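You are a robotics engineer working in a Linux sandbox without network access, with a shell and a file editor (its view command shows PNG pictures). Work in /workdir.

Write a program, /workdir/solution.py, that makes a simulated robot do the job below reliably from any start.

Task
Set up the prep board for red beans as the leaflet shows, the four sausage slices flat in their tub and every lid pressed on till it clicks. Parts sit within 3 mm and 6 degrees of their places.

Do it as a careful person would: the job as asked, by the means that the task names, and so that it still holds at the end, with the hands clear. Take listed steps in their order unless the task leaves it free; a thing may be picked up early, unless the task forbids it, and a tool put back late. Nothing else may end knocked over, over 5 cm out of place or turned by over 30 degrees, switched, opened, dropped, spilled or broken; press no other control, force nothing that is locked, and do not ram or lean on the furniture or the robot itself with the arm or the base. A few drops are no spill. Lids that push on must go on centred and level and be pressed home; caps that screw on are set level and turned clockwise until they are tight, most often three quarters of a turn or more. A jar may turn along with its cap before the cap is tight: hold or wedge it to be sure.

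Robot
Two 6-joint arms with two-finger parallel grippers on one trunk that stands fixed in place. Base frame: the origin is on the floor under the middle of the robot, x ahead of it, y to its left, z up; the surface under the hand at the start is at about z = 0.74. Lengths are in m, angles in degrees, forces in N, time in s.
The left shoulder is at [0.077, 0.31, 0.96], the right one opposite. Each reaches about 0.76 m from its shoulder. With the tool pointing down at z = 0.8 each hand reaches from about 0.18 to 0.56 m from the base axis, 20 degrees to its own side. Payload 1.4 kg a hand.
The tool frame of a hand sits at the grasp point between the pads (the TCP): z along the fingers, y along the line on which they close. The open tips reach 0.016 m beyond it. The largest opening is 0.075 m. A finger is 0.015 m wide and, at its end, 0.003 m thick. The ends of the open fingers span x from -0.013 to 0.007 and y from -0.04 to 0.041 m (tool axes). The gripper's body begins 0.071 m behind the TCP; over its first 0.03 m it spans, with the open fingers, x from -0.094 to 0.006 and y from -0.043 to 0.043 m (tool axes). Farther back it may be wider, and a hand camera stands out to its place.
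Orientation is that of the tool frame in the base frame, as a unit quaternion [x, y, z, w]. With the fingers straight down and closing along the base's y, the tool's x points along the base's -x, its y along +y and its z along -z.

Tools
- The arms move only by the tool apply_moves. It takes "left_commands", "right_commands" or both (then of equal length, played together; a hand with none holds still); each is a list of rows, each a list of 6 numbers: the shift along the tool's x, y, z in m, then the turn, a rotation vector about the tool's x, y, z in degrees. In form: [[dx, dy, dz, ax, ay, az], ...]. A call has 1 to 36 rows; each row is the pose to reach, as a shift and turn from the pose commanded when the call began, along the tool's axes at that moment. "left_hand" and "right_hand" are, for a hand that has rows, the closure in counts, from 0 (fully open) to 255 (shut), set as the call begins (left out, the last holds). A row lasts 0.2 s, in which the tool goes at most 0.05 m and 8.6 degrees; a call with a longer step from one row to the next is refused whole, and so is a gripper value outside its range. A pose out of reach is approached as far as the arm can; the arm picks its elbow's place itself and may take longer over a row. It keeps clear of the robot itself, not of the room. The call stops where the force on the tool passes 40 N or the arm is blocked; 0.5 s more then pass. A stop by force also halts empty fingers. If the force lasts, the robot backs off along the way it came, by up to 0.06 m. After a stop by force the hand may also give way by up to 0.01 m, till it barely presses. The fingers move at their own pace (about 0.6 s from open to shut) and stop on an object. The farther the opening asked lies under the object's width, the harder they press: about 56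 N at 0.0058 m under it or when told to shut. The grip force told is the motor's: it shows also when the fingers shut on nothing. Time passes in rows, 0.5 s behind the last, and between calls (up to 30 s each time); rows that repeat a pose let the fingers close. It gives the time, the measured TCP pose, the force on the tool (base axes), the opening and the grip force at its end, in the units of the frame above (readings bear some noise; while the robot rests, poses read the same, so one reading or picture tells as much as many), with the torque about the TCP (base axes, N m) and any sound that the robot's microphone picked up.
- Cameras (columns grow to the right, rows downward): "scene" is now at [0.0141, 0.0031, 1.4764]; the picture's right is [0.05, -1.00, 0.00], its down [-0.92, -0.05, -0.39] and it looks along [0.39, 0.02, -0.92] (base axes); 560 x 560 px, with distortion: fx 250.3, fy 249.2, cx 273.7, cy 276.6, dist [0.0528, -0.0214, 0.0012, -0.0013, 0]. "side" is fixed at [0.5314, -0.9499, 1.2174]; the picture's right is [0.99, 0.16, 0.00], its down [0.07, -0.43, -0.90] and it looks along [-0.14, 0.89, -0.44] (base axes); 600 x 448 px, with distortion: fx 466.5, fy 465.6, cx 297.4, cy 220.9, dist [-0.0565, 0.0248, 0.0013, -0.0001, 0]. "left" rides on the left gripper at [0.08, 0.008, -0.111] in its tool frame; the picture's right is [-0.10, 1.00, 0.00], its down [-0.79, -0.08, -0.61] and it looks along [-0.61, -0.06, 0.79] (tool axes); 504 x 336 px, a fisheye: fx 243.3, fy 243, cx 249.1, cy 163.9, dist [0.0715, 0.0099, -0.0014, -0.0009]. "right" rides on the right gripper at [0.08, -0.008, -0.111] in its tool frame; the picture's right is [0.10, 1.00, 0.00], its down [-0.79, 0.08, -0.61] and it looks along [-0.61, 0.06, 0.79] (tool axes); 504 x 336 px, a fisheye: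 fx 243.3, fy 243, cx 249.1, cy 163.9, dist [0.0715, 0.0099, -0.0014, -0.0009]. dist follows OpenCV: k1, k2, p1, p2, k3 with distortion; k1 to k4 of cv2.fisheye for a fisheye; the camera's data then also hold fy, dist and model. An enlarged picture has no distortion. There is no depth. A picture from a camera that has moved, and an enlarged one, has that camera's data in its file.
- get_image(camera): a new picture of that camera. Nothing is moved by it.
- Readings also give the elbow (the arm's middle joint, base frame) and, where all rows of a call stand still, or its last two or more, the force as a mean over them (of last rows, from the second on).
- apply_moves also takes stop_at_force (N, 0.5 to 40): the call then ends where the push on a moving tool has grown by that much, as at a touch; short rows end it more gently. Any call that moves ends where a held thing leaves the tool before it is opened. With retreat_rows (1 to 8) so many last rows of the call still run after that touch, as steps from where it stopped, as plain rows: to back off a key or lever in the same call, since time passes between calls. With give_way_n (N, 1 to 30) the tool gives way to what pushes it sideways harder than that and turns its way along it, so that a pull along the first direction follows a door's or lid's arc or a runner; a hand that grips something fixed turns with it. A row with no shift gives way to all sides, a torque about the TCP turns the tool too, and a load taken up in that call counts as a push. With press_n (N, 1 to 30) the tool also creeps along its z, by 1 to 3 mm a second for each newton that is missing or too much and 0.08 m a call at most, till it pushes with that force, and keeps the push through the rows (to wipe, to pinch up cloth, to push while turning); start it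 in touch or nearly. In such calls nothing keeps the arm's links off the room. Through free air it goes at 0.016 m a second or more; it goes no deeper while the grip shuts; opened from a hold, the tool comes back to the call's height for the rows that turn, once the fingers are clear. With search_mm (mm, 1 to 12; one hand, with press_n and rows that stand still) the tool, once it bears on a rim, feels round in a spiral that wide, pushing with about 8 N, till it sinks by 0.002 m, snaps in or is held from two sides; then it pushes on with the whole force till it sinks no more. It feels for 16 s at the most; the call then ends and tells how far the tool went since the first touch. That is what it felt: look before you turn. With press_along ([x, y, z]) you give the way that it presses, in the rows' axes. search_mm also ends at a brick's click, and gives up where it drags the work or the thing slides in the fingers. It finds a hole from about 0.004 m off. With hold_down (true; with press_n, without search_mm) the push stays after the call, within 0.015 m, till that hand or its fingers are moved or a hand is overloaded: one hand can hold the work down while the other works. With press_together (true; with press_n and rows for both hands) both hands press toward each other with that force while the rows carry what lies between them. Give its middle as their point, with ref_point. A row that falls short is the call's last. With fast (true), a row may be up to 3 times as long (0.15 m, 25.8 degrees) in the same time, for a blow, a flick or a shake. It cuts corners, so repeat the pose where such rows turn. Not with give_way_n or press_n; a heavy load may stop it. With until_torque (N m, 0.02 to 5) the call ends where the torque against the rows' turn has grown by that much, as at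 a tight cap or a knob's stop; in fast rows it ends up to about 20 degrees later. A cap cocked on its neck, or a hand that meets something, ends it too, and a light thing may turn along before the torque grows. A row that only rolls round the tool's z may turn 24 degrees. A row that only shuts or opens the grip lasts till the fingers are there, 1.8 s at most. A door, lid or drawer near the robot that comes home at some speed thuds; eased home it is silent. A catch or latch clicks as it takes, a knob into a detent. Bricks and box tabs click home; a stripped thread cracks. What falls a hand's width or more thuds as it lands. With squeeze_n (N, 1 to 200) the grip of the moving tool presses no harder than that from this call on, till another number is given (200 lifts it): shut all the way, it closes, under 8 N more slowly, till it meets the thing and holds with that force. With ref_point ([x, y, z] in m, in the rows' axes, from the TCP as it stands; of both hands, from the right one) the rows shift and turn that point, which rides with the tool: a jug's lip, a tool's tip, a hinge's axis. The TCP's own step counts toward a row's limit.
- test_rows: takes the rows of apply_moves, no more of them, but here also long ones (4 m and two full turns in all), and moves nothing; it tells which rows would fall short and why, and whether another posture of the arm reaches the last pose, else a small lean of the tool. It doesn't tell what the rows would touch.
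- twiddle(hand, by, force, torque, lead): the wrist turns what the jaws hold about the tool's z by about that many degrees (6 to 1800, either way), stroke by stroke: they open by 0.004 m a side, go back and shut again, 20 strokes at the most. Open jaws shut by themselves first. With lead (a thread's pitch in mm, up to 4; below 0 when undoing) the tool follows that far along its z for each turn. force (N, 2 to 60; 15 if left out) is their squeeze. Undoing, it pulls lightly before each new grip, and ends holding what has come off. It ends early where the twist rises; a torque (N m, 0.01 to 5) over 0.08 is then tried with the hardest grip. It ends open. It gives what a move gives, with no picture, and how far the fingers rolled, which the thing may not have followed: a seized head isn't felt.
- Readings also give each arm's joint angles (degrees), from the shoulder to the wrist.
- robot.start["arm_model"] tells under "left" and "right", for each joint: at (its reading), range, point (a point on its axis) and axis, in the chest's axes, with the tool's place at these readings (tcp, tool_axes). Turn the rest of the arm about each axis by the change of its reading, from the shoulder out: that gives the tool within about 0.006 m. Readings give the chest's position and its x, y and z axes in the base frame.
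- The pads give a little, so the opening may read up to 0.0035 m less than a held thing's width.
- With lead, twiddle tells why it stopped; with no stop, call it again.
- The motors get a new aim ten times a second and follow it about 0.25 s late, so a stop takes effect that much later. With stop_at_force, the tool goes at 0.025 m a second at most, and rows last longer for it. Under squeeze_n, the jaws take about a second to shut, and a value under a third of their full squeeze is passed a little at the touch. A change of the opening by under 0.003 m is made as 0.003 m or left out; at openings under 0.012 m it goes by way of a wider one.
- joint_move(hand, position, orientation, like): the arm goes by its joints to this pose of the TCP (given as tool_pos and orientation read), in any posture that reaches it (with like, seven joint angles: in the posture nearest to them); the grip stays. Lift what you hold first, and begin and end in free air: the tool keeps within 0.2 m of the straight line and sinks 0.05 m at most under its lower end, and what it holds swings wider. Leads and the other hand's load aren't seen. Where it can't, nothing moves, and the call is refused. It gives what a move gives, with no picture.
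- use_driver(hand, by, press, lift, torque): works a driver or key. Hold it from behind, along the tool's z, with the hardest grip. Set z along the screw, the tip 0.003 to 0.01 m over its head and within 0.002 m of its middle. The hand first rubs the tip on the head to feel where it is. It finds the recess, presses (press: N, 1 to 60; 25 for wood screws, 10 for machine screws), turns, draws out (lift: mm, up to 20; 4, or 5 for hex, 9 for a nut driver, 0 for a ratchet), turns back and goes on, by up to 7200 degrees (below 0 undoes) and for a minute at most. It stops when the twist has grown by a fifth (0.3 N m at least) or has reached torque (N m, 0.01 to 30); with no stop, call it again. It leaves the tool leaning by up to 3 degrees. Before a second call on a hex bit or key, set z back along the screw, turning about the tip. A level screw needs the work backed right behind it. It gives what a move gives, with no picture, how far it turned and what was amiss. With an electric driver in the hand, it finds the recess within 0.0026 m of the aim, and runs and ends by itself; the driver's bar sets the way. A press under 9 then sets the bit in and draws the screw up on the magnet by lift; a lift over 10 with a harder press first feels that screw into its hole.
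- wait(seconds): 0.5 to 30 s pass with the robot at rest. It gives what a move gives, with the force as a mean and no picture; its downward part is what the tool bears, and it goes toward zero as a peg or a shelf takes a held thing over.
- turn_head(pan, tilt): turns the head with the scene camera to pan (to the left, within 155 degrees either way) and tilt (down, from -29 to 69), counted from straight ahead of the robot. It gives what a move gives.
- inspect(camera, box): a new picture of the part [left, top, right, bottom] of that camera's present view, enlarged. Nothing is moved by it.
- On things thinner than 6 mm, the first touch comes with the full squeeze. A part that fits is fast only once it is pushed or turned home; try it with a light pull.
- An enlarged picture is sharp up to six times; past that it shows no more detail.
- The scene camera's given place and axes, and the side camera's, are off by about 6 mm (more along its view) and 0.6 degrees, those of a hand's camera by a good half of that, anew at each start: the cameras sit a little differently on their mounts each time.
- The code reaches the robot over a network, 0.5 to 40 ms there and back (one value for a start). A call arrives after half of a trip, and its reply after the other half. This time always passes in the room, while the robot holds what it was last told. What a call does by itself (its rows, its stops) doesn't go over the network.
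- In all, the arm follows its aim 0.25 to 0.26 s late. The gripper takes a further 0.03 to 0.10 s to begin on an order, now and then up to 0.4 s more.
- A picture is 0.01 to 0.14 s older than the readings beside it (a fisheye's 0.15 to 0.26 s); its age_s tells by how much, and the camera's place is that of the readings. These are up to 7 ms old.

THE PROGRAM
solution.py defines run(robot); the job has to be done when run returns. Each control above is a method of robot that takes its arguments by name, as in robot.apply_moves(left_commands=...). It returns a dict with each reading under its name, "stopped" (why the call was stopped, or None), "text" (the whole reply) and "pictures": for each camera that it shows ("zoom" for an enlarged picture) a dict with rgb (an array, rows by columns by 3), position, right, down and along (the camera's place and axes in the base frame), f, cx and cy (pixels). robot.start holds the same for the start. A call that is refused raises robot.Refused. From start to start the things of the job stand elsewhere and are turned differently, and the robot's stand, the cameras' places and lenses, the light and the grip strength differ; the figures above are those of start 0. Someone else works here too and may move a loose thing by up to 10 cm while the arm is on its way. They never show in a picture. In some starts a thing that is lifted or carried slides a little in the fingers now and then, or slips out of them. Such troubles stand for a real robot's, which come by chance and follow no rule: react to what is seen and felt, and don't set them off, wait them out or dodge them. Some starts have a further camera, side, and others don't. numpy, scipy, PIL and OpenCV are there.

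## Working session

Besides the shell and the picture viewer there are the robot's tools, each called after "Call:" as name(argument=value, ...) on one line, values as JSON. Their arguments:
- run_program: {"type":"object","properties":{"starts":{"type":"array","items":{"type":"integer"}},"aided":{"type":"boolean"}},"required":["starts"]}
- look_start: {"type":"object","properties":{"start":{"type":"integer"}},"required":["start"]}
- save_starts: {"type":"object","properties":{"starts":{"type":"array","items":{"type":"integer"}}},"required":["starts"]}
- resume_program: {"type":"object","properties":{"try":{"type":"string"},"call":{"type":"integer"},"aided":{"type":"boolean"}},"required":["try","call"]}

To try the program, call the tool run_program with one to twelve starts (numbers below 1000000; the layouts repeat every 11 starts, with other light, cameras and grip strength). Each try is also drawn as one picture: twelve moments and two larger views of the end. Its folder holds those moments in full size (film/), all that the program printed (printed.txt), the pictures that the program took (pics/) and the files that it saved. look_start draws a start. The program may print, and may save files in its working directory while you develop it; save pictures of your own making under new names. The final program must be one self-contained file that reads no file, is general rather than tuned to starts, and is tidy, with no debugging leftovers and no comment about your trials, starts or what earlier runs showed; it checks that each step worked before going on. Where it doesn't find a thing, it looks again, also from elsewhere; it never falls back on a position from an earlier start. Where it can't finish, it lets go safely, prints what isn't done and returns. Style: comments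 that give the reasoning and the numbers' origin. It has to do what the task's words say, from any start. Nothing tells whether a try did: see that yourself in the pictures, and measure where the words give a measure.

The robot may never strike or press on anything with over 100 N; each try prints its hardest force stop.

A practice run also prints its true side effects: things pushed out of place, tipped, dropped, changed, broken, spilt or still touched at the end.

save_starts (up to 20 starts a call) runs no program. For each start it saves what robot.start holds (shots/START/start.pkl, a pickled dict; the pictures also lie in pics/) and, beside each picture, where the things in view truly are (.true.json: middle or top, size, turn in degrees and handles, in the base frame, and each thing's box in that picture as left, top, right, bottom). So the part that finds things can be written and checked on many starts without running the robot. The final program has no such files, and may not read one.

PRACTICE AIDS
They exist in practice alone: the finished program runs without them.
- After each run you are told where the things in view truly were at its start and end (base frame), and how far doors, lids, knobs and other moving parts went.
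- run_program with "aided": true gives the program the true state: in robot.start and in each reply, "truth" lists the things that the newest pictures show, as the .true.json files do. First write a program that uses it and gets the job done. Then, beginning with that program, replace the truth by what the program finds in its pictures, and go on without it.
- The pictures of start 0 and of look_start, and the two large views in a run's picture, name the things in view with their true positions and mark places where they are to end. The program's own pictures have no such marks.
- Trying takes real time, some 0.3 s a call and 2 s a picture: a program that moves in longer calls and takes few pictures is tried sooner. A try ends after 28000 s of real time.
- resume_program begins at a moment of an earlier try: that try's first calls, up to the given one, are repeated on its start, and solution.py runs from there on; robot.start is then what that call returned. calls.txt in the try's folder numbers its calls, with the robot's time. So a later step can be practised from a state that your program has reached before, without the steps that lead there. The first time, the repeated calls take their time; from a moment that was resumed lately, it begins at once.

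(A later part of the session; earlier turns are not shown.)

```bash
cd /workdir; cat src/s2_vision.py
```

```text
# ---------------------------------------------------------------------------
# Pictures
# ---------------------------------------------------------------------------

# A tone is a log colour on three axes: brightness, red against green, yellow
# against blue. Exposure and colour cast cancel in the difference of two tones.
TONE_AXES = np.array([[0.3, 0.3, 0.3], [0.71, -0.71, 0], [0.41, 0.41, -0.82]], np.float32)
# Each surface's tone less the table's, on top and on an upright side, as measured in pictures.
TONES = {name: np.array(pair) for name, pair in {
    'table': ((0, 0, 0), (0, 0, 0)),
    'wood': ((0.13, 0.16, 0.44), (-0.6, 0.17, 0.45)),
    'recess': ((-0.1, 0.2, 0.49), (-0.55, 0.25, 0.6)),
    'red': ((-0.5, 0.95, 0.65), (-0.9, 0.9, 0.6)),
    'green': ((-0.55, -0.55, 0.33), (-1.0, -0.47, 0.25)),
    'yellow': ((-0.07, 0.12, 1.2), (-0.48, 0.17, 1.0)),
    'white': ((0.42, 0.04, 0.07), (0.05, 0.03, 0.07)),
    'orange': ((-0.36, 0.55, 1.12), (-0.66, 0.5, 0.85)),
    'black': ((-0.93, 0.02, 0.01), (-1.0, 0.07, 0.13)),
    'brown': ((-0.43, 0.28, 0.57), (-0.75, 0.18, 0.45)),
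    'meat': ((0.17, 0.21, 0.19), (-0.85, 0.45, 0.4)),
}.items()}
DARKER = np.array([-0.6, 0, 0])


def tone(rgb):
    return np.log(rgb + 12) @ TONE_AXES.T


class View:
    """One picture with its lens and the pose of its camera."""

    def __init__(self, picture, pose=None):
        self.rgb = np.ascontiguousarray(picture['rgb'])
        self.size = np.array(self.rgb.shape[1::-1])
        self.focal = np.array([picture['f'], picture.get('fy', picture['f'])])
        self.centre = np.array([picture['cx'], picture['cy']])
        self.model = picture.get('model')
        self.dist = picture.get('dist')
        axes = np.array([picture['right'], picture['down'], picture['along']]).T
        self.stated = Pose(picture['position'], Rotation.from_matrix(axes).as_matrix())
        self.pose = pose or self.stated
        self.smooth = cv2.GaussianBlur(self.rgb.astype(np.float32), (0, 0), 0.7)
        self.tones = tone(self.smooth)
        self.usable = np.ones(self.rgb.shape[:2], np.float32)

    def project(self, points):
        c = self.pose.local(points)
        if self.model == 'fisheye':
            r = norm(c[..., :2]) + 1e-12
            t = np.arctan2(r, c[..., 2])
            bent = t * (1 + sum(k * t ** (2 * i + 2) for i, k in enumerate(self.dist)))
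            xy = c[..., :2] * (np.where(t < 1.5, bent, 3.0) / r)[..., None]
        else:
            xy = c[..., :2] / np.maximum(c[..., 2:], 1e-3)
            if self.model == 'radial':
                k1, k2, p1, p2, k3 = self.dist
                x, y = xy[..., 0], xy[..., 1]
                r2 = np.minimum(x * x + y * y, 2.5)
                gain = 1 + k1 * r2 + k2 * r2 ** 2 + k3 * r2 ** 3
                xy = np.stack([x * gain + 2 * p1 * x * y + p2 * (r2 + 2 * x * x),
                               y * gain + p1 * (r2 + 2 * y * y) + 2 * p2 * x * y], -1)
        return xy * self.focal + self.centre

    def on_plane(self, pixels, z):
        """Where the rays through pixels of an undistorted picture meet the height z."""
        xy = (np.asarray(pixels, float) - self.centre) / self.focal
        rays = np.concatenate([xy, np.ones_like(xy[..., :1])], -1) @ self.pose.R.T
        return self.pose.p + rays * ((z - self.pose.p[2]) / np.minimum(rays[..., 2:], -1e-3))

    def sample(self, image, pixels):
        """Values of an image of this picture's size at pixels; zero outside of it."""
        flat = np.clip(pixels, -1e4, 1e4).reshape(-1, 2).astype(np.float32)
        count = len(flat)
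        # cv2.remap takes its points as rows of limited length.
        grid = np.zeros((count // 1024 + 1, 1024, 2), np.float32)
        grid.reshape(-1, 2)[:count] = flat
        values = cv2.remap(image, grid, None, cv2.INTER_LINEAR, borderValue=0)
        return values.reshape(-1, *image.shape[2:])[:count].reshape(
            *pixels.shape[:-1], *image.shape[2:])

    def hide(self, points, margin):
        """Leaves the convex hull of these points, and margin pixels round it, unused."""
        pixels = np.clip(self.project(points), -3000, 3000).astype(np.int32)
        hull = cv2.convexHull(pixels)
        cv2.fillConvexPoly(self.usable, hull, 0)
        cv2.polylines(self.usable, [hull], True, 0, max(1, int(2 * margin)))


# ---------------------------------------------------------------------------
# The things and their outlines
# ---------------------------------------------------------------------------

class Edges:
    """Points on outlines, each with its tangent, its outward normal and the
    tones on its inner and outer side (NaN: whatever lies behind)."""

    def __init__(self, points, tangents, normals, inner, outer=None):
        shape = np.shape(points)
        self.points = np.array(points, float)
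        self.tangents = np.broadcast_to(tangents, shape).astype(float)
        self.normals = np.broadcast_to(normals, shape).astype(float)
        self.inner = np.broadcast_to(inner, shape).astype(float)
        self.outer = np.broadcast_to(np.nan if outer is None else outer, shape).astype(float)

    def fields(self):
        return self.points, self.tangents, self.normals, self.inner, self.outer

    def __getitem__(self, keep):
        return Edges(*(f[keep] for f in self.fields()))

    def placed(self, pose):
        return Edges(pose.world(self.points), self.tangents @ pose.R.T,
                     self.normals @ pose.R.T, self.inner, self.outer)

    @staticmethod
    def join(parts):
        return Edges(*(np.concatenate(f) for f in zip(*(p.fields() for p in parts))))


def ring(count):
    """Unit radials and tangents round the z axis."""
    a = (np.arange(count) + 0.5) * 2 * math.pi / count
    radial = np.c_[np.cos(a), np.sin(a), np.zeros(count)]
    return radial, np.cross(UP, radial)


def line(a, b, count, trim=0.06):
    share = np.linspace(trim, 1 - trim, count)[:, None]
    return np.asarray(a) * (1 - share) + np.asarray(b) * share


def slab(origin, direction, low, high):
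    """The stretch of origin + t * direction that lies between low and high."""
    direction = np.where(np.abs(direction) < 1e-12, 1e-12, direction)
    a, b = (low - origin) / direction, (high - origin) / direction
    return np.minimum(a, b), np.maximum(a, b)


# Radius, height and the radius of the rounded edges, measured in enlarged pictures.
SHAPES = {
    'tub': (0.027, 0.060, 0.001), 'jar': (0.018, 0.056, 0.001),
    'lid': (0.030, 0.014, 0.0018), 'slice': (0.019, 0.012, 0.0012),
    'plate': (0.075, 0.010, 0.0),
}
TUB_BORE = 0.0243
PLATE_FLOOR = 0.004
# How far a lid reaches down over its tub's rim, lying loose and pressed home.
LID_RESTING, LID_HOME = 0.0055, 0.008


class Part:
    """A round thing. Its pose is that of the middle of its underside."""

    def __init__(self, kind, colour, pose):
        self.kind, self.colour, self.pose = kind, colour, pose
        self.radius, self.height, self.rounding = SHAPES[kind]
        self.top_tone, self.side_tone = TONES[colour]
        self.doubt = None

    def __str__(self):
        return 'sausage slice' if self.kind == 'slice' else f'{self.colour} {self.kind}'

    @property
    def top(self):
        return self.pose.world([0, 0, self.height])

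    @property
    def middle(self):
        return self.pose.world([0, 0, self.height / 2])

    def hull(self, grow=0.0):
        radial = ring(20)[0] * (self.radius + grow)
        return self.pose.world(np.r_[radial - grow * UP, radial + (self.height + grow) * UP])

    def crossing(self, starts, directions, grow=0.0):
        """Where the lines starts + t * directions enter and leave it."""
        o, d = self.pose.local(starts), directions @ self.pose.R
        a = (d[:, :2] ** 2).sum(1) + 1e-12
        b = (o[:, :2] * d[:, :2]).sum(1)
        disc = b * b - a * ((o[:, :2] ** 2).sum(1) - (self.radius + grow) ** 2)
        root = np.sqrt(np.maximum(disc, 0))
        low, high = slab(o[:, 2], d[:, 2], -grow, self.height + grow)
        enter, leave = np.maximum((-b - root) / a, low), np.minimum((-b + root) / a, high)
        return enter, np.where(disc > 0, leave, enter - 1)

    def edges(self, eye):
        e = self.pose.local(eye)
        radial, tangent = ring(48)
        if self.kind == 'plate':
            return Edges(radial * self.radius + UP * self.height, tangent, radial, self.top_tone).placed(self.pose)
        facing = radial @ e > self.radius
        parts = []
        for z, outward in ((self.height, 1), (0.0, -1)):
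            # A rounded edge is a torus: its outline lies beside its core,
            # square to the line of sight.
            core = radial * (self.radius - self.rounding) + UP * (z - outward * self.rounding)
            normal = unit(np.cross(tangent, e - core))
            normal *= np.sign(((radial + outward * UP) * normal).sum(1))[:, None]
            end_seen = outward * (e[2] - z) > 0
            top_seen = end_seen and outward > 0
            parts.append(Edges(core + normal * self.rounding, tangent, normal,
                               self.top_tone if top_seen else self.side_tone)[facing != end_seen])
        reach = norm(e[:2])
        if reach > self.radius * 1.05:
            for sign in (1, -1):
                side = rot_z(math.atan2(e[1], e[0]) + sign * math.acos(self.radius / reach))[:, 0]
                foot = side * self.radius
                parts.append(Edges(line(foot, foot + UP * self.height, int(self.height / 0.004), 0.15),
                                   UP, side, self.side_tone))
        if e[2] > self.height + 0.01:
            if self.kind == 'tub':
                parts.append(Edges(radial * TUB_BORE + UP * self.height, tangent, radial,
                                   self.top_tone + DARKER, self.top_tone)[radial @ unit(e * (1, 1, 0)) > -0.5])
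            if self.kind in ('slice', 'lid'):
                parts.append(Edges(radial * (self.radius - self.rounding) + UP * self.height,
                                   tangent, radial, self.top_tone, self.side_tone)[facing])
        return Edges.join(parts).placed(self.pose)


class Board:
    """The prep board. Its pose is that of the middle of its top face; x runs
    along its rows as the leaflet reads, y from the jars' row to the tubs'.
    The measures come from a rectified picture of it."""

    kind = 'board'
    HALF = np.array([0.165, 0.082])
    THICKNESS = 0.022
    DEPTH = 0.014
    CHAMFER = 0.0015
    COLUMNS = (-0.12, -0.04, 0.04, 0.12)
    # Each row: its y, its recesses' radius, the y of its colour dots, the leaflet's colours.
    ROWS = {'tub': (0.042, 0.0278, -0.002, ('yellow', 'green', 'white', 'red')),
            'jar': (-0.036, 0.0188, -0.069, ('orange', 'black', 'yellow', 'brown'))}
    DOT_OFFSET, DOT_RADIUS = -0.0295, 0.006

    def __init__(self, pose):
        self.pose = pose
        self.top_tone, self.side_tone = TONES['wood']
        self.doubt = on_table(0.002, 0.3 * DEG)

    def __str__(self):
        return 'prep board'

    def seat(self, part):
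        """The middle of the floor of the part's recess."""
        y, _, _, colours = self.ROWS[part.kind]
        return self.pose.world([self.COLUMNS[colours.index(part.colour)], y, -self.DEPTH])

    def crossing(self, starts, directions, grow=0.0):
        low, high = slab(self.pose.local(starts), directions @ self.pose.R,
                         np.r_[-self.HALF, -self.THICKNESS] - grow, np.r_[self.HALF, 0] + grow)
        return low.max(1), high.min(1)

    def edges(self, eye):
        e = self.pose.local(eye)
        parts = []
        corners = [np.r_[self.HALF * s, 0] for s in ((1, 1), (-1, 1), (-1, -1), (1, -1))]
        for a, b in zip(corners, corners[1:] + corners[:1]):
            along = unit(b - a)
            out = np.cross(along, UP)
            points = line(a, b, int(norm(b - a) / 0.006), 0.02)
            side_shown = (e - a) @ out / e[2]
            if side_shown < -0.03:
                parts.append(Edges(points, along, out, self.top_tone))
            elif side_shown > 0.15:
                parts.append(Edges(points, along, out, self.top_tone, self.side_tone))
                parts.append(Edges(points[::2] - UP * self.THICKNESS, along, out, self.side_tone))
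        radial, tangent = ring(32)
        dot_radial, dot_tangent = ring(10)
        for y, radius, dot_y, colours in self.ROWS.values():
            for x, colour in zip(self.COLUMNS, colours):
                centre = np.array([x, y, 0])
                bore = centre + radial * radius - UP * self.CHAMFER
                slope = ((e - bore) * radial).sum(1) / e[2]
                parts.append(Edges(bore, tangent, radial, TONES['recess'][1],
                                   self.top_tone)[slope < -0.15])
                # On the near side the chamfer's lower edge is the outline up to
                # a view of 45 degrees, then its upper edge.
                near = np.where(slope[:, None] > 1, bore + (radial + UP) * self.CHAMFER, bore)
                parts.append(Edges(near, tangent, radial, TONES['recess'][0],
                                   self.top_tone)[slope > 0.15])
                dot = np.array([x + self.DOT_OFFSET, dot_y, 0]) + dot_radial * self.DOT_RADIUS
                parts.append(Edges(dot, dot_tangent, dot_radial, TONES[colour][0], self.top_tone))
        return Edges.join(parts).placed(self.pose)


def visible_edges(thing, others, eye):
    """The thing's outline without what the others hide, and with what lies behind it."""
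    edges = thing.edges(eye)
    to_eye = unit(eye - edges.points)
    keep = np.ones(len(to_eye), bool)
    behind = np.zeros((len(keep), 3))
    nearest = np.full(len(keep), -np.inf)
    for other in others:
        if other is thing:
            continue
        # A thing that stands on another is not hidden by it, hence the shrunk board.
        enter, leave = other.crossing(edges.points, to_eye, -0.001 if other.kind == 'board' else 0.001)
        hit = leave > enter
        keep &= ~(hit & (leave > 0.003))
        backdrop = hit & (leave > nearest)
        behind[backdrop] = other.top_tone
        nearest[backdrop] = leave[backdrop]
    edges.outer = np.where(np.isnan(edges.outer), behind, edges.outer)
    return edges[keep]


# ---------------------------------------------------------------------------
# Fitting outlines to a picture
# ---------------------------------------------------------------------------

class Trace:
    """The outlines of some things as a view should show them."""

    def __init__(self, view, things, others):
        self.view = view
        parts = [visible_edges(t, others, view.pose.p) for t in things]
        edges = Edges.join(parts)
        owner = np.concatenate([np.full(len(p.points), i) for i, p in enumerate(parts)])
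        self.expected = np.bincount(owner, minlength=len(things))
        pixels = view.project(edges.points)
        shown = ((pixels > -15) & (pixels < view.size + 15)).all(1)
        edges, self.owner, self.pixels = edges[shown], owner[shown], pixels[shown]
        self.points = edges.points
        moved = np.stack([view.project(self.points + 1e-4 * axis) for axis in np.eye(3)], -1)
        jacobian = (moved - self.pixels[..., None]) / 1e-4
        along = unit(np.einsum('nij,nj->ni', jacobian, edges.tangents))
        across = along[:, ::-1] * [1, -1]
        outward = np.einsum('ni,nij,nj->n', across, jacobian, edges.normals)
        self.across = across * np.where(outward < 0, -1, 1)[:, None]
        # How far an edge moves across itself in the picture as its point moves in space.
        self.gain = np.einsum('ni,nij->nj', self.across, jacobian)
        # Shadows change the brightness only, so where the hue differs, it counts for little.
        contrast = edges.inner - edges.outer
        self.weights = np.ones_like(contrast)
        self.weights[:, 0] = np.interp(norm(contrast[:, 1:]), (0.2, 0.5), (1.0, 0.3))
        contrast = contrast * self.weights
        # Where both sides are much alike, shading decides which is the brighter.
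        self.either_way = norm(contrast) < 0.2
        self.direction = np.where(self.either_way[:, None], (1.0, 0, 0), unit(contrast))
        self.contrast = np.clip(norm(contrast), 0.25, 0.6)

    def best_shift(self, reach):
        """The shift of all outlines, within reach pixels, that lays them best on the picture."""
        view = self.view
        step = max(1.0, reach / 12)
        tones = cv2.GaussianBlur(view.tones, (0, 0), 0.7 * step)
        grid = np.arange(-12, 13) * reach / 12
        shifts = np.stack(np.meshgrid(grid, grid), -1).reshape(-1, 2)
        pick = slice(None, None, len(self.pixels) // 400 + 1)
        at = self.pixels[pick] + shifts[:, None]
        gap = self.across[pick] * (1.2 * step + 1)
        change = (view.sample(tones, at - gap) - view.sample(tones, at + gap)) * self.weights[pick]
        usable = view.sample(view.usable, at - gap) * view.sample(view.usable, at + gap) > 0.99
        response = (change * self.direction[pick]).sum(-1)
        stray = norm(change - response[..., None] * self.direction[pick])
        response = np.where(self.either_way[pick], 0.7 * np.abs(response), response)
        score = np.clip((response - 0.5 * stray) / self.contrast[pick], 0, 1)
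        total = np.where(usable, score, 0.15).sum(1) * (1 - 0.1 * (norm(shifts) / reach) ** 2)
        return shifts[np.argmax(total)]

    def measure(self, reach):
        """For each point: how far out the picture's edge lies (pixels), how
        clear that edge is (0 to 1), and whether the point is in view at all."""
        view = self.view
        pitch, half = 0.5, 3
        count = int(reach / pitch) + 2 * half
        offsets = np.arange(-count, count + 1) * pitch
        at = self.pixels[:, None] + offsets[:, None] * self.across[:, None]
        usable = view.sample(view.usable, at) > 0.99
        usable = usable[:, :-2 * half] & usable[:, 2 * half:]
        tones, colours = view.sample(view.tones, at), view.sample(view.smooth, at)
        change = (tones[:, :-2 * half] - tones[:, 2 * half:]) * self.weights[:, None]
        offsets = offsets[half:-half]
        response = np.einsum('nkc,nc->nk', change, self.direction)
        stray = norm(change - response[..., None] * self.direction[:, None])
        response = np.where(self.either_way[:, None], np.abs(response), response)
        response = np.maximum(response - 0.3 * stray, 0) * usable / self.contrast[:, None]
        liking = np.sqrt(response) * np.exp(-0.5 * (offsets / (1.2 * reach)) ** 2)
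        peak = (response[:, 1:-1] >= response[:, :-2]) & (response[:, 1:-1] >= response[:, 2:])
        liking[:, 1:-1] *= peak
        best = np.argmax(liking[:, half:-half], 1) + half
        rows = np.arange(len(best))
        # The edge is found in log colour, but placed in plain colour, where blur doesn't shift it.
        window = best[:, None] + np.arange(-half, half + 1)
        slope = (colours[:, :-2 * half] - colours[:, 2 * half:])[rows[:, None], window]
        strength = np.einsum('nkc,nc->nk', slope, unit(slope[:, half]))
        strength = np.maximum(strength - 0.65 * strength.max(1, keepdims=True), 0) + 1e-9
        found = (strength * offsets[window]).sum(1) / strength.sum(1)
        clear = np.clip((response[rows, best] - 0.1) / 0.35, 0, 1) * (liking[rows, best] > 0)
        clear *= usable[rows[:, None], window].all(1)
        return found, clear, usable[:, len(offsets) // 2]


def spread(shift, turn):
    """A pose's covariance from its standard deviations along and about the base axes."""
    sigmas = np.r_[np.broadcast_to(shift, 3), np.broadcast_to(turn, 3)]
    return np.diag(np.maximum(sigmas, 1e-6) ** 2)


def on_table(shift, yaw=0.0):
    return spread((shift, shift, 0), (0, 0, yaw))


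FIXED = spread(0, 0)


class Fit:
    """Moves the view's camera and the things till their outlines lie on the picture.

    doubts gives the covariance of each thing's pose, camera_doubt that of the
    camera's. They start up to reach (an angle) from where they belong. Afterwards
    support tells for each thing the share of its outline in view that lies on an
    edge, and seen the share of it that is in view."""

    def __init__(self, view, doubts, others, camera_doubt=FIXED, reach=1.5 * DEG):
        self.view, self.things, self.others = view, list(doubts), others
        self.movers = [view] + self.things
        self.priors = [m.pose for m in self.movers]
        self.stiffness = [np.linalg.inv(d) for d in [camera_doubt] + list(doubts.values())]
        pixels = reach * view.focal[0]
        if pixels > 7:
            trace = self.trace()
            if len(trace.pixels):
                found = trace.across @ trace.best_shift(pixels)
                self.solve(trace, found, np.ones(len(found)), 20.0)
        for window in (max(6.0, 0.4 * pixels), max(4.0, 0.2 * pixels), 3.0, 2.0, 2.0):
            trace = self.trace()
            found, clear, in_view = trace.measure(window)
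            left = self.solve(trace, found, clear, 0.3 * window)
        count = len(self.things)
        on_edge = np.bincount(trace.owner, (clear > 0.2) & (np.abs(left) < 1.2), count)
        shown = np.bincount(trace.owner, in_view, count)
        self.support = dict(zip(self.things, on_edge / np.maximum(shown, 8)))
        self.seen = dict(zip(self.things, shown / np.maximum(trace.expected, 1)))
        self.points_on_edge = int(on_edge.sum())
        self.overall = on_edge.sum() / max(shown.sum(), 1)

    def trace(self):
        return Trace(self.view, self.things, self.others)

    def solve(self, trace, found, clear, tolerance):
        """One robust Gauss-Newton step; returns what is left of each edge's offset."""
        size = 6 * len(self.movers)
        jacobian = np.zeros((len(found), size))
        stiffness, pull = np.zeros((size, size)), np.zeros(size)
        for i, mover in enumerate(self.movers):
            rows, sign = (slice(None), -1) if i == 0 else (trace.owner == i - 1, 1)
            block = slice(6 * i, 6 * i + 6)
            gain = sign * trace.gain[rows]
            jacobian[rows, block] = np.c_[gain, np.cross(trace.points[rows] - mover.pose.p, gain)]
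            stiffness[block, block] = self.stiffness[i]
            pull[block] = self.stiffness[i] @ mover.pose.step_to(self.priors[i])
        left = found
        for scale in (2.0, 1.4, 1.0, 1.0):
            # Neighbouring points err together, so each counts as if a whole pixel uncertain.
            weighted = jacobian.T * (clear / (1 + (left / (scale * tolerance)) ** 2))
            information = weighted @ jacobian + stiffness
            step = np.linalg.solve(information, weighted @ found + pull)
            left = found - jacobian @ step
        for i, mover in enumerate(self.movers):
            mover.pose = mover.pose.nudged(step[6 * i:6 * i + 6])
        covariance = np.linalg.inv(information)
        self.doubt = {m: covariance[6 * i:6 * i + 6, 6 * i:6 * i + 6]
                      for i, m in enumerate(self.movers)}
        return left
```

```bash
cd /workdir; cat src/s3_arm.py src/s4_find.py
```

```text
# ---------------------------------------------------------------------------
# The arms' build
# ---------------------------------------------------------------------------

SIDES = {'left': 1, 'right': -1}
# Link lengths from robot.start['arm_model'], turned back to the upright pose.
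SHOULDER_OFFSET, UPPER_ARM, FOREARM, WRIST = 0.02, 0.264, np.array([-0.06, 0, 0.245]), 0.074
TOOL = np.array([0.044, 0, 0.1663])
# The joints' ranges less 2 degrees, in angles in which both arms are alike.
# The elbow is straight at 14 degrees; short of 24 it would be hard to steer.
JOINT_LOW = np.array([-146, -86, 24, -86, -86, -116]) * DEG
JOINT_HIGH = np.array([146, 116, 173, 86, 86, 116]) * DEG
JOINT_SPARE = np.array([2, 2, 6, 2, 2, 2]) * DEG
JOINT_AXES = (2, 1, 1, 1, 0, 2)
# N m per rad, from how far each joint yielded while the tool pressed on something.
JOINT_STIFFNESS = np.array([400, 400, 350, 22, 18, 10])
FULL_OPENING = 0.075
TIP = 0.016  # the fingertips reach that far beyond the TCP


def arm_base(side):
    return np.array([0.06, 0.3 * SIDES[side], 0.96])


def arm_frames(side, q):
    """The frames of the six links, each at its joint, and the tool's."""
    steps = (((SHOULDER_OFFSET, 0, 0), rot_y), ((0, 0, UPPER_ARM), rot_y), (FOREARM, rot_y),
             ((0, 0, WRIST), rot_x), ((0, 0, 0), rot_z))
    frames = [Pose(arm_base(side), rot_z(q[0]))]
    for (offset, turn), angle in zip(steps, q[1:]):
        frames.append(frames[-1] @ Pose(offset, turn(angle)))
    return frames + [frames[-1] @ Pose(TOOL)]


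def solve_arm(side, tool):
    """The joint angles (elbow up) that give this tool pose; if it is too far, the elbow is straight."""
    wrist = tool.p - tool.R @ TOOL - arm_base(side)
    heading = math.atan2(wrist[1], wrist[0])
    m = rot_z(-heading) @ tool.R
    pitch = math.atan2(m[0, 2], m[2, 2]) % (2 * math.pi)
    out = math.hypot(wrist[0], wrist[1]) - SHOULDER_OFFSET - WRIST * math.sin(pitch)
    up = wrist[2] - WRIST * math.cos(pitch)
    forearm = math.hypot(FOREARM[0], FOREARM[2])
    cosine = (out * out + up * up - UPPER_ARM ** 2 - forearm ** 2) / (2 * UPPER_ARM * forearm)
    cosine = max(-1.0, min(1.0, cosine))
    bend = math.acos(cosine)
    shoulder = math.atan2(out, up) - math.atan2(forearm * math.sin(bend), UPPER_ARM + forearm * cosine)
    elbow = bend + math.atan2(-FOREARM[0], FOREARM[2])
    return np.array([heading, shoulder, elbow, pitch - shoulder - elbow,
                     -math.asin(max(-1.0, min(1.0, m[1, 2]))), math.atan2(m[1, 0], m[1, 1])])


def tool_axes(heading, tilt):
    """Fingers down and closing level, then tipped by tilt toward heading, away from the camera."""
    return rot_z(heading) @ rot_y(math.pi - tilt)


def camera_mount(side):
    """The hand camera's nominal pose in the tool frame."""
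    s = SIDES[side]
    axes = np.array([[-0.0974 * s, 0.9952, 0], [-0.7871, -0.077 * s, -0.612],
                     [-0.6091, -0.0596 * s, 0.7908]]).T
    return Pose((0.0803, 0.008 * s, -0.111), Rotation.from_matrix(axes).as_matrix())


# A finger as two convex pieces, by corners (x, thickness, z) in the tool frame.
FINGER_PIECES = (
    ((0.007, 0.003, TIP), (-0.008, 0.003, TIP), (-0.05, 0.012, -0.024),
     (-0.05, 0.021, -0.07), (0.007, 0.021, -0.07), (0.007, 0.021, -0.055)),
    ((-0.05, 0.012, -0.024), (-0.097, 0.021, -0.04), (-0.097, 0.021, -0.056), (-0.05, 0.021, -0.07)),
)


def hide_gripper(view, tool, opening, margin):
    """Masks the hand in its own camera's picture."""
    pieces = [[(x, y, z) for x in (0.009, -0.095) for y in (-0.045, 0.045) for z in (-0.062, -0.09)]]
    for sign in (1, -1):
        for piece in FINGER_PIECES:
            pieces.append([(x, sign * (opening / 2 + dy), z)
                           for x, thickness, z in piece for dy in (0, thickness)])
    for piece in pieces:
        view.hide(tool.world(piece), margin * view.focal[0])


class Fingers:
    """The fingers' outline as their own camera sees it, measured in its pictures:
    the inner face's far edge (x, z) and the front face's outer edge (thickness, z)."""

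    kind = 'fingers'
    INNER = ((0.007, 0.0161), (-0.0042, 0.0161), (-0.015, 0.0043), (-0.025, -0.0106))
    OUTER = ((0.0025, 0.016), (0.00715, -0.0105), (0.0128, -0.024))
    TONE = (-1.1, 0, 0)

    def __init__(self, opening):
        self.pose, self.opening = Pose(), opening

    def edges(self, eye):
        parts = []
        for sign in (1, -1):
            inner = [np.array([x, sign * self.opening / 2, z]) for x, z in self.INNER]
            outer = [np.array([0.007, sign * (self.opening / 2 + t), z]) for t, z in self.OUTER]
            for corners, outward in ((inner, (-0.3, 0, 1)), (outer, (0, sign, 0))):
                for a, b in zip(corners, corners[1:]):
                    parts.append(Edges(line(a, b, 10, 0.12), unit(b - a), outward, self.TONE))
        return Edges.join(parts).placed(self.pose)


def weight_torques(frames):
    """About what torque (N m) the arm's weight puts on its second to fifth joint."""
    masses = ((1.2, (frames[1].p + frames[2].p) / 2), (1.0, (frames[2].p + frames[3].p) / 2),
              (0.45, frames[4].p), (1.0, frames[5].world([0.003, 0, 0.055])))
    torques = []
    for joint, axis in ((1, 1), (2, 1), (3, 1), (4, 0)):
        lever = sum(mass * (centre - frames[joint].p) for mass, centre in masses[joint - 1:])
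        torques.append(9.81 * (lever[0] * frames[joint].R[1, axis] - lever[1] * frames[joint].R[0, axis]))
    return np.array(torques)


class Calibration:
    """Where an arm's hand truly is when it is read at some pose.

    A Kalman filter learns it from the hand camera's views of the things. Its state:
    six joint offsets, four joints' flex under weight (rad per N m), the shift and
    tilt of the arm's base, and a rest that holds only near the last view."""

    OFFSET, FLEX, BASE, REST = slice(0, 6), slice(6, 10), slice(10, 15), slice(15, 21)
    SIGMAS = np.r_[[2.5 * DEG] * 6, 0.001, 0.002, 0.01, 0.01, [0.008] * 3, [0.5 * DEG] * 2,
                   [0.0015] * 3, [0.3 * DEG] * 3]

    def __init__(self, side):
        self.side = side
        self.state = np.zeros(len(self.SIGMAS))
        self.doubt = np.diag(self.SIGMAS ** 2)
        self.last_view = Pose()

    def nearness(self, tool):
        step = self.last_view.step_to(tool)
        return math.exp(-(norm(step[:3]) / 0.25) ** 2 - (norm(step[3:]) / (60 * DEG)) ** 2)

    def joint_errors(self, q, state):
        return state[self.OFFSET] + np.r_[0, state[self.FLEX] * weight_torques(arm_frames(self.side, q)), 0]

    def base_error(self, state):
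        base = Pose(arm_base(self.side))
        return base.nudged(np.r_[state[self.BASE], 0]) @ base.inverse()

    def true_pose(self, reading, state=None):
        state = self.state if state is None else state
        q = solve_arm(self.side, reading)
        tool = self.base_error(state) @ arm_frames(self.side, q + self.joint_errors(q, state))[-1]
        return tool.nudged(state[self.REST] * self.nearness(tool))

    def joints_for(self, tool):
        """The joint readings at which the hand truly is at this pose."""
        bare = tool.nudged(-self.state[self.REST] * self.nearness(tool))
        q = solve_arm(self.side, self.base_error(self.state).inverse() @ bare)
        return q - self.joint_errors(q, self.state), q

    def reaching(self, tool, slack=0.0):
        """The same, or None if the pose is out of reach. A slack of 1 takes the joints to their very ends."""
        read, true = self.joints_for(tool)
        low, high = JOINT_LOW - slack * JOINT_SPARE, JOINT_HIGH + slack * JOINT_SPARE
        return read if (read > low).all() and (read < high).all() and true[2] > low[2] - 3 * DEG else None

    def expect(self, reading, mount):
        """The camera's pose and its covariance for a new view."""
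        tool = self.true_pose(reading)
        # Some of the rest is renewed at every view, since repeated views err alike.
        keep = np.ones(len(self.state))
        keep[self.REST] = min(self.nearness(tool), 0.85)
        self.state[self.REST] *= self.nearness(tool)
        self.doubt = self.doubt * np.outer(keep, keep) + np.diag((1 - keep ** 2) * self.SIGMAS ** 2)
        self.last_view = tool
        self.expected = self.true_pose(reading) @ mount
        self.jacobian = np.array([self.expected.step_to(self.true_pose(reading, self.state + step) @ mount)
                                  for step in 1e-5 * np.eye(len(self.state))]).T / 1e-5
        return self.expected, self.jacobian @ self.doubt @ self.jacobian.T

    def learn(self, reading, mount, camera, camera_doubt):
        """Takes over the pose and covariance that a fit has made of the expected ones."""
        before = self.jacobian @ self.doubt @ self.jacobian.T
        gain = self.doubt @ self.jacobian.T @ np.linalg.inv(before)
        for _ in range(3):
            self.state += gain @ (self.true_pose(reading) @ mount).step_to(camera)
            self.last_view = self.true_pose(reading)
        self.doubt = self.doubt + gain @ (camera_doubt - before) @ gain.T


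# ---------------------------------------------------------------------------
# Finding things from the head
# ---------------------------------------------------------------------------

# What is searched: all of the table that the arms could reach.
SEARCH_X, SEARCH_Y = (0.19, 0.88), (-0.80, 0.78)


def stitch(pictures):
    """One view from several enlargements of the same picture, which differ only in scale and shift."""
    focal = max(p['f'] for p in pictures)
    spans = [(np.array([[0, 0], p['rgb'].shape[1::-1]]) - (p['cx'], p['cy'])) * focal / p['f']
             for p in pictures]
    low, high = np.floor(np.min(spans, (0, 1))), np.ceil(np.max(spans, (0, 1)))
    size = tuple((high - low).astype(int))
    rgb, filled = np.zeros((size[1], size[0], 3), np.uint8), np.zeros(size[::-1], np.uint8)
    for p in pictures:
        k = focal / p['f']
        warp = np.array([[k, 0, -low[0] - k * p['cx']], [0, k, -low[1] - k * p['cy']]])
        inside = cv2.warpAffine(np.ones(p['rgb'].shape[:2], np.float32), warp, size) > 0.99
        rgb[inside] = cv2.warpAffine(p['rgb'], warp, size, flags=cv2.INTER_CUBIC,
                                     borderMode=cv2.BORDER_REPLICATE)[inside]
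        filled[inside] = 1
    view = View(dict(pictures[0], rgb=rgb, f=focal, cx=-low[0], cy=-low[1]))
    view.usable = cv2.erode(filled, np.ones((5, 5))).astype(np.float32)
    return view


def table_grid(step, z, xs=SEARCH_X, ys=SEARCH_Y):
    x, y = np.meshgrid(np.arange(*xs, step), np.arange(*ys, step), indexing='ij')
    return np.stack([x, y, np.full_like(x, z)], -1)


def table_tone(view):
    """Most of the space before the robot is bare table."""
    pixels = view.project(table_grid(0.015, TABLE_Z, (0.25, 0.7), (-0.4, 0.4))).reshape(-1, 2)
    return np.median(view.sample(view.tones, pixels), 0)


def likeness(tones, model):
    """How well tones (less the table's) pass for the model's, from 0 to 1."""
    difference = tones - model
    hue_slack = 0.07 + 0.2 * norm(np.asarray(model)[..., 1:])
    return np.exp(-0.5 * ((difference[..., 0] / 0.3) ** 2 + (norm(difference[..., 1:]) / hue_slack) ** 2))


def match_patch(view, z, weight, patch, headings):
    """The pose at the height z where a patch best covers the pixels that weight marks.

    patch(x, y) tells where it wants them (1) and where not (-1)."""
    step = 0.004
    grid = table_grid(step, z)
    image = view.sample(weight.astype(np.float32), view.project(grid))
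    x, y = np.meshgrid(*[np.arange(-62, 63) * step] * 2, indexing='ij')
    best, pose = -np.inf, None
    for heading in headings:
        c, s = math.cos(heading), math.sin(heading)
        wanted = patch(c * x + s * y, c * y - s * x)
        kernel = (wanted > 0) / (wanted > 0).sum() - (wanted < 0) / (wanted < 0).sum()
        score = cv2.filter2D(image, -1, kernel, borderType=cv2.BORDER_CONSTANT)
        if score.max() > best:
            best = score.max()
            pose = Pose(grid[np.unravel_index(score.argmax(), score.shape)], rot_z(heading))
    return pose, best


def find_board(view, table, others=()):
    """The wooden rectangle of the board's size; its recesses tell which way round it lies."""
    def patch(x, y):
        beyond = np.maximum(np.abs(x) - Board.HALF[0], np.abs(y) - Board.HALF[1])
        return np.where(beyond < 0, 1, np.where(beyond < 0.025, -1, 0))

    wood = likeness(view.tones - table, TONES['wood'][0])
    pose, score = match_patch(view, TABLE_Z + Board.THICKNESS, wood, patch, np.arange(0, 180, 2) * DEG)
    found = []
    for turn in (0, math.pi):
        board = Board(pose @ Pose(R=rot_z(turn)))
        Fit(view, {board: on_table(0.01, 3 * DEG)}, others, reach=1 * DEG)
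        found.append((Fit(view, {board: on_table(0.003, DEG)}, others, reach=0).support[board], board))
    support, board = max(found, key=lambda pair: pair[0])
    return board if score > 0.2 and support > 0.45 else None


class Leaflet:
    """The standing leaflet. Its pose is that of the middle of its lower edge, x pointing behind it."""

    kind = 'leaflet'
    HALF_WIDTH, LENGTH, LEAN = 0.213, 0.30, 30 * DEG
    top_tone = TONES['white'][0]

    def __init__(self, pose):
        self.pose = pose
        self.sheet = pose @ Pose(R=rot_y(self.LEAN))

    def crossing(self, starts, directions, grow=0.0):
        low, high = slab(self.sheet.local(starts), directions @ self.sheet.R,
                         np.array([0.01, -self.HALF_WIDTH, 0]), np.array([0.012, self.HALF_WIDTH, self.LENGTH]))
        return low.max(1), high.min(1)

    def hide_in(self, view):
        view.hide(self.sheet.world([(0.003, y, z) for y in (-self.HALF_WIDTH, self.HALF_WIDTH)
                                    for z in (0, self.LENGTH)]), 0)


def find_leaflet(view, table):
    """A white band of the leaflet's width with bare table before and beside it."""
    def patch(x, y):
        beyond = np.maximum(-x, np.abs(y) - Leaflet.HALF_WIDTH)
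        return np.where(x > 0.03, 0, np.where(beyond < 0, 1, np.where(beyond < 0.02, -1, 0)))

    tones = view.tones - table
    white = np.clip(tones[..., 0] / 0.2, 0, 1) * (norm(tones[..., 1:]) < 0.22)
    pose, score = match_patch(view, TABLE_Z, white, patch, np.arange(-16, 17, 1) * DEG)
    return Leaflet(pose) if score > 0.35 else None


def find_wall(view):
    """The y of the wall on the left: the nearest long straight edge on that side of the table."""
    ys = np.arange(0.40, 0.90, 0.003)
    xs = np.linspace(0.25, 0.85, 60)
    strength = np.zeros(len(ys))
    for slope in np.arange(-0.06, 0.061, 0.015):
        y = ys[:, None] + slope * (xs - 0.5)
        points = np.stack([np.broadcast_to(xs, y.shape), y, np.full_like(y, TABLE_Z)], -1)
        inner, outer = (view.sample(view.tones, view.project(points + (0, dy, 0))) for dy in (-0.008, 0.008))
        strength = np.maximum(strength, norm(np.median(outer - inner, 1)))
    strong = strength > max(0.06, 0.6 * strength.max())
    return ys[np.argmax(strong)] if strong.any() else ys[-1]


def colour_match(view, table, part, others):
    """How well the part's faces in the picture have its colours."""
    edges = visible_edges(part, others, view.pose.p)
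    pixels = view.project(edges.points - 0.003 * edges.normals)
    if not len(pixels):
        return 0.0
    tones = view.sample(view.tones, pixels) - table
    models = (part.top_tone, part.side_tone, part.side_tone + DARKER)[:3 if part.kind == 'tub' else 2]
    return np.mean(np.max([likeness(tones, m) for m in models], 0))


def find_parts(view, table, kind, colour, spots, others, count=1):
    """Up to count upright parts of a kind, the clearest first, each with a score from 0 to 1.

    Its outline is tried at all spots (places of its underside) and fitted at the best."""
    model = Part(kind, colour, Pose())
    # Its colour has to show on its top, or on the near side of an open tub.
    toward = unit((view.pose.p - spots) * (1, 1, 0))
    probe = spots + UP * model.height + (toward * model.radius - 0.01 * UP) * (kind == 'tub')
    pixels = view.project(probe)
    tones = view.sample(view.tones, pixels) - table
    keep = np.maximum(likeness(tones, model.top_tone), likeness(tones, model.side_tone)) > 0.2
    keep &= view.sample(view.usable, pixels) > 0.5
    spots, toward = spots[keep], toward[keep]
    if not len(spots):
        return []
    edges = model.edges(np.array([0.55, 0, 0.7]))[::3]
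    sides = []
    for offset in (-0.002, 0.002):
        local = edges.points + offset * edges.normals
        points = (spots[:, None] + toward[:, None] * local[:, :1]
                  + np.cross(UP, toward)[:, None] * local[:, 1:2] + UP * local[:, 2:])
        sides.append(view.sample(view.tones, view.project(points)) - table)
    inner = np.maximum(likeness(sides[0], edges.inner), likeness(sides[0], model.side_tone))
    score = (np.clip(norm(sides[0] - sides[1]) / 0.25, 0, 1) * inner).mean(1)
    found = []
    for _ in range(2 * count + 3):
        best = np.argmax(score)
        if score[best] < 0.15:
            break
        score[norm(spots - spots[best]) < 0.015] = 0
        part = Part(kind, colour, Pose(spots[best]))
        fit = Fit(view, {part: on_table(0.005)}, others, reach=0)
        if fit.seen[part] > 0.35:
            match = min(1.0, colour_match(view, table, part, others) / 0.55)
            found.append((fit.support[part] * match, part))
    chosen = []
    for quality, part in sorted(found, key=lambda pair: -pair[0]):
        if all(norm(part.pose.p - other.pose.p) > 1.7 * part.radius for _, other in chosen):
            chosen.append((quality, part))
    return chosen[:count]


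def clash(a, b, eye):
    """Whether two candidates can't both be there: they overlap, or one would hide the other."""
    if {a.kind, b.kind} == {'plate', 'slice'}:
        return False
    if norm((a.pose.p - b.pose.p)[:2]) < a.radius + b.radius - 0.008:
        return True
    for front, back in ((a, b), (b, a)):
        enter, leave = front.crossing(back.top[None], unit(eye - back.top)[None], -0.008 * (front.kind == 'slice'))
        if leave[0] > max(enter[0], 0):
            return True
    return False


class Scene:
    """What is known of the table: the things, each with its pose and the covariance of that."""

    def __init__(self):
        tubs, jars = Board.ROWS['tub'][3], Board.ROWS['jar'][3]
        self.tubs = [Part('tub', colour, None) for colour in tubs]
        self.lids = [Part('lid', colour, None) for colour in tubs]
        self.jars = [Part('jar', colour, None) for colour in jars]
        self.slices = [Part('slice', 'meat', None) for _ in range(4)]
        self.plate = Part('plate', 'white', None)
        self.board, self.leaflet, self.wall = None, None, 0.45

    @property
    def all_parts(self):
        return [self.plate] + self.tubs + self.jars + self.lids + self.slices

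    @property
    def parts(self):
        return [part for part in self.all_parts if part.pose is not None]

    @property
    def things(self):
        return [thing for thing in (self.board, self.leaflet) if thing] + self.parts

    def host(self, part):
        """The tub that a part belongs in or on, if any."""
        if part.kind == 'lid':
            return self.tubs[self.lids.index(part)]
        return self.tubs[-1] if part.kind == 'slice' else None

    def goal(self, part):
        """Where the part's foot is when the fingers let go of it for good."""
        host = self.host(part)
        return host.top - LID_RESTING * UP * (part.kind == 'lid') if host else self.board.seat(part)

    def bare_table(self, points, margin=0.0):
        """Which points are clear of the board, the leaflet and the wall."""
        free = (np.abs(self.board.pose.local(points)[..., :2]) > Board.HALF + margin).any(-1)
        if self.leaflet:
            local = self.leaflet.pose.local(points)
            free &= (local[..., 0] < -margin) | (np.abs(local[..., 1]) > Leaflet.HALF_WIDTH + margin)
        return free & (points[..., 1] < self.wall - margin)

    def search(self, view):
        """Looks for the parts whose place isn't known, in a view from the head."""
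        table = table_tone(view)
        if self.leaflet:
            self.leaflet.hide_in(view)
        spots = table_grid(0.003, TABLE_Z).reshape(-1, 3)
        spots = spots[self.bare_table(spots)]
        missing = [part for part in self.all_parts if part.pose is None]
        for colour in dict.fromkeys(part.colour for part in missing):
            wanted = [part for part in missing if part.colour == colour]
            if colour == 'meat' and self.plate.pose is not None:
                on_plate = norm((spots - self.plate.pose.p)[:, :2]) < self.plate.radius - 0.01
                places = spots + PLATE_FLOOR * UP * on_plate[:, None]
            else:
                places = spots
            options = {}
            for kind in {part.kind for part in wanted}:
                found = find_parts(view, table, kind, colour, places, self.things, 6 if kind == 'slice' else 3)
                options[kind] = [(quality, part) for quality, part in found if quality > 0.35
                                 and not any(clash(part, other, view.pose.p) for other in self.parts)]
            # Things of one colour pass for each other, so they are chosen together.
            best, chosen = 0.0, ()
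            for choice in itertools.product(*(options[part.kind] + [(0.0, None)] for part in wanted)):
                total = sum(quality for quality, _ in choice)
                there = [part for _, part in choice if part]
                if total > best and not any(clash(a, b, view.pose.p) for a, b in itertools.combinations(there, 2)):
                    best, chosen = total, choice
            for part, (_, found) in zip(wanted, chosen):
                if found:
                    # The head camera's errors bend the map, the more the farther from the board.
                    part.pose = found.pose
                    part.doubt = on_table(0.002 + 0.008 * norm(found.pose.p - self.board.pose.p))
```

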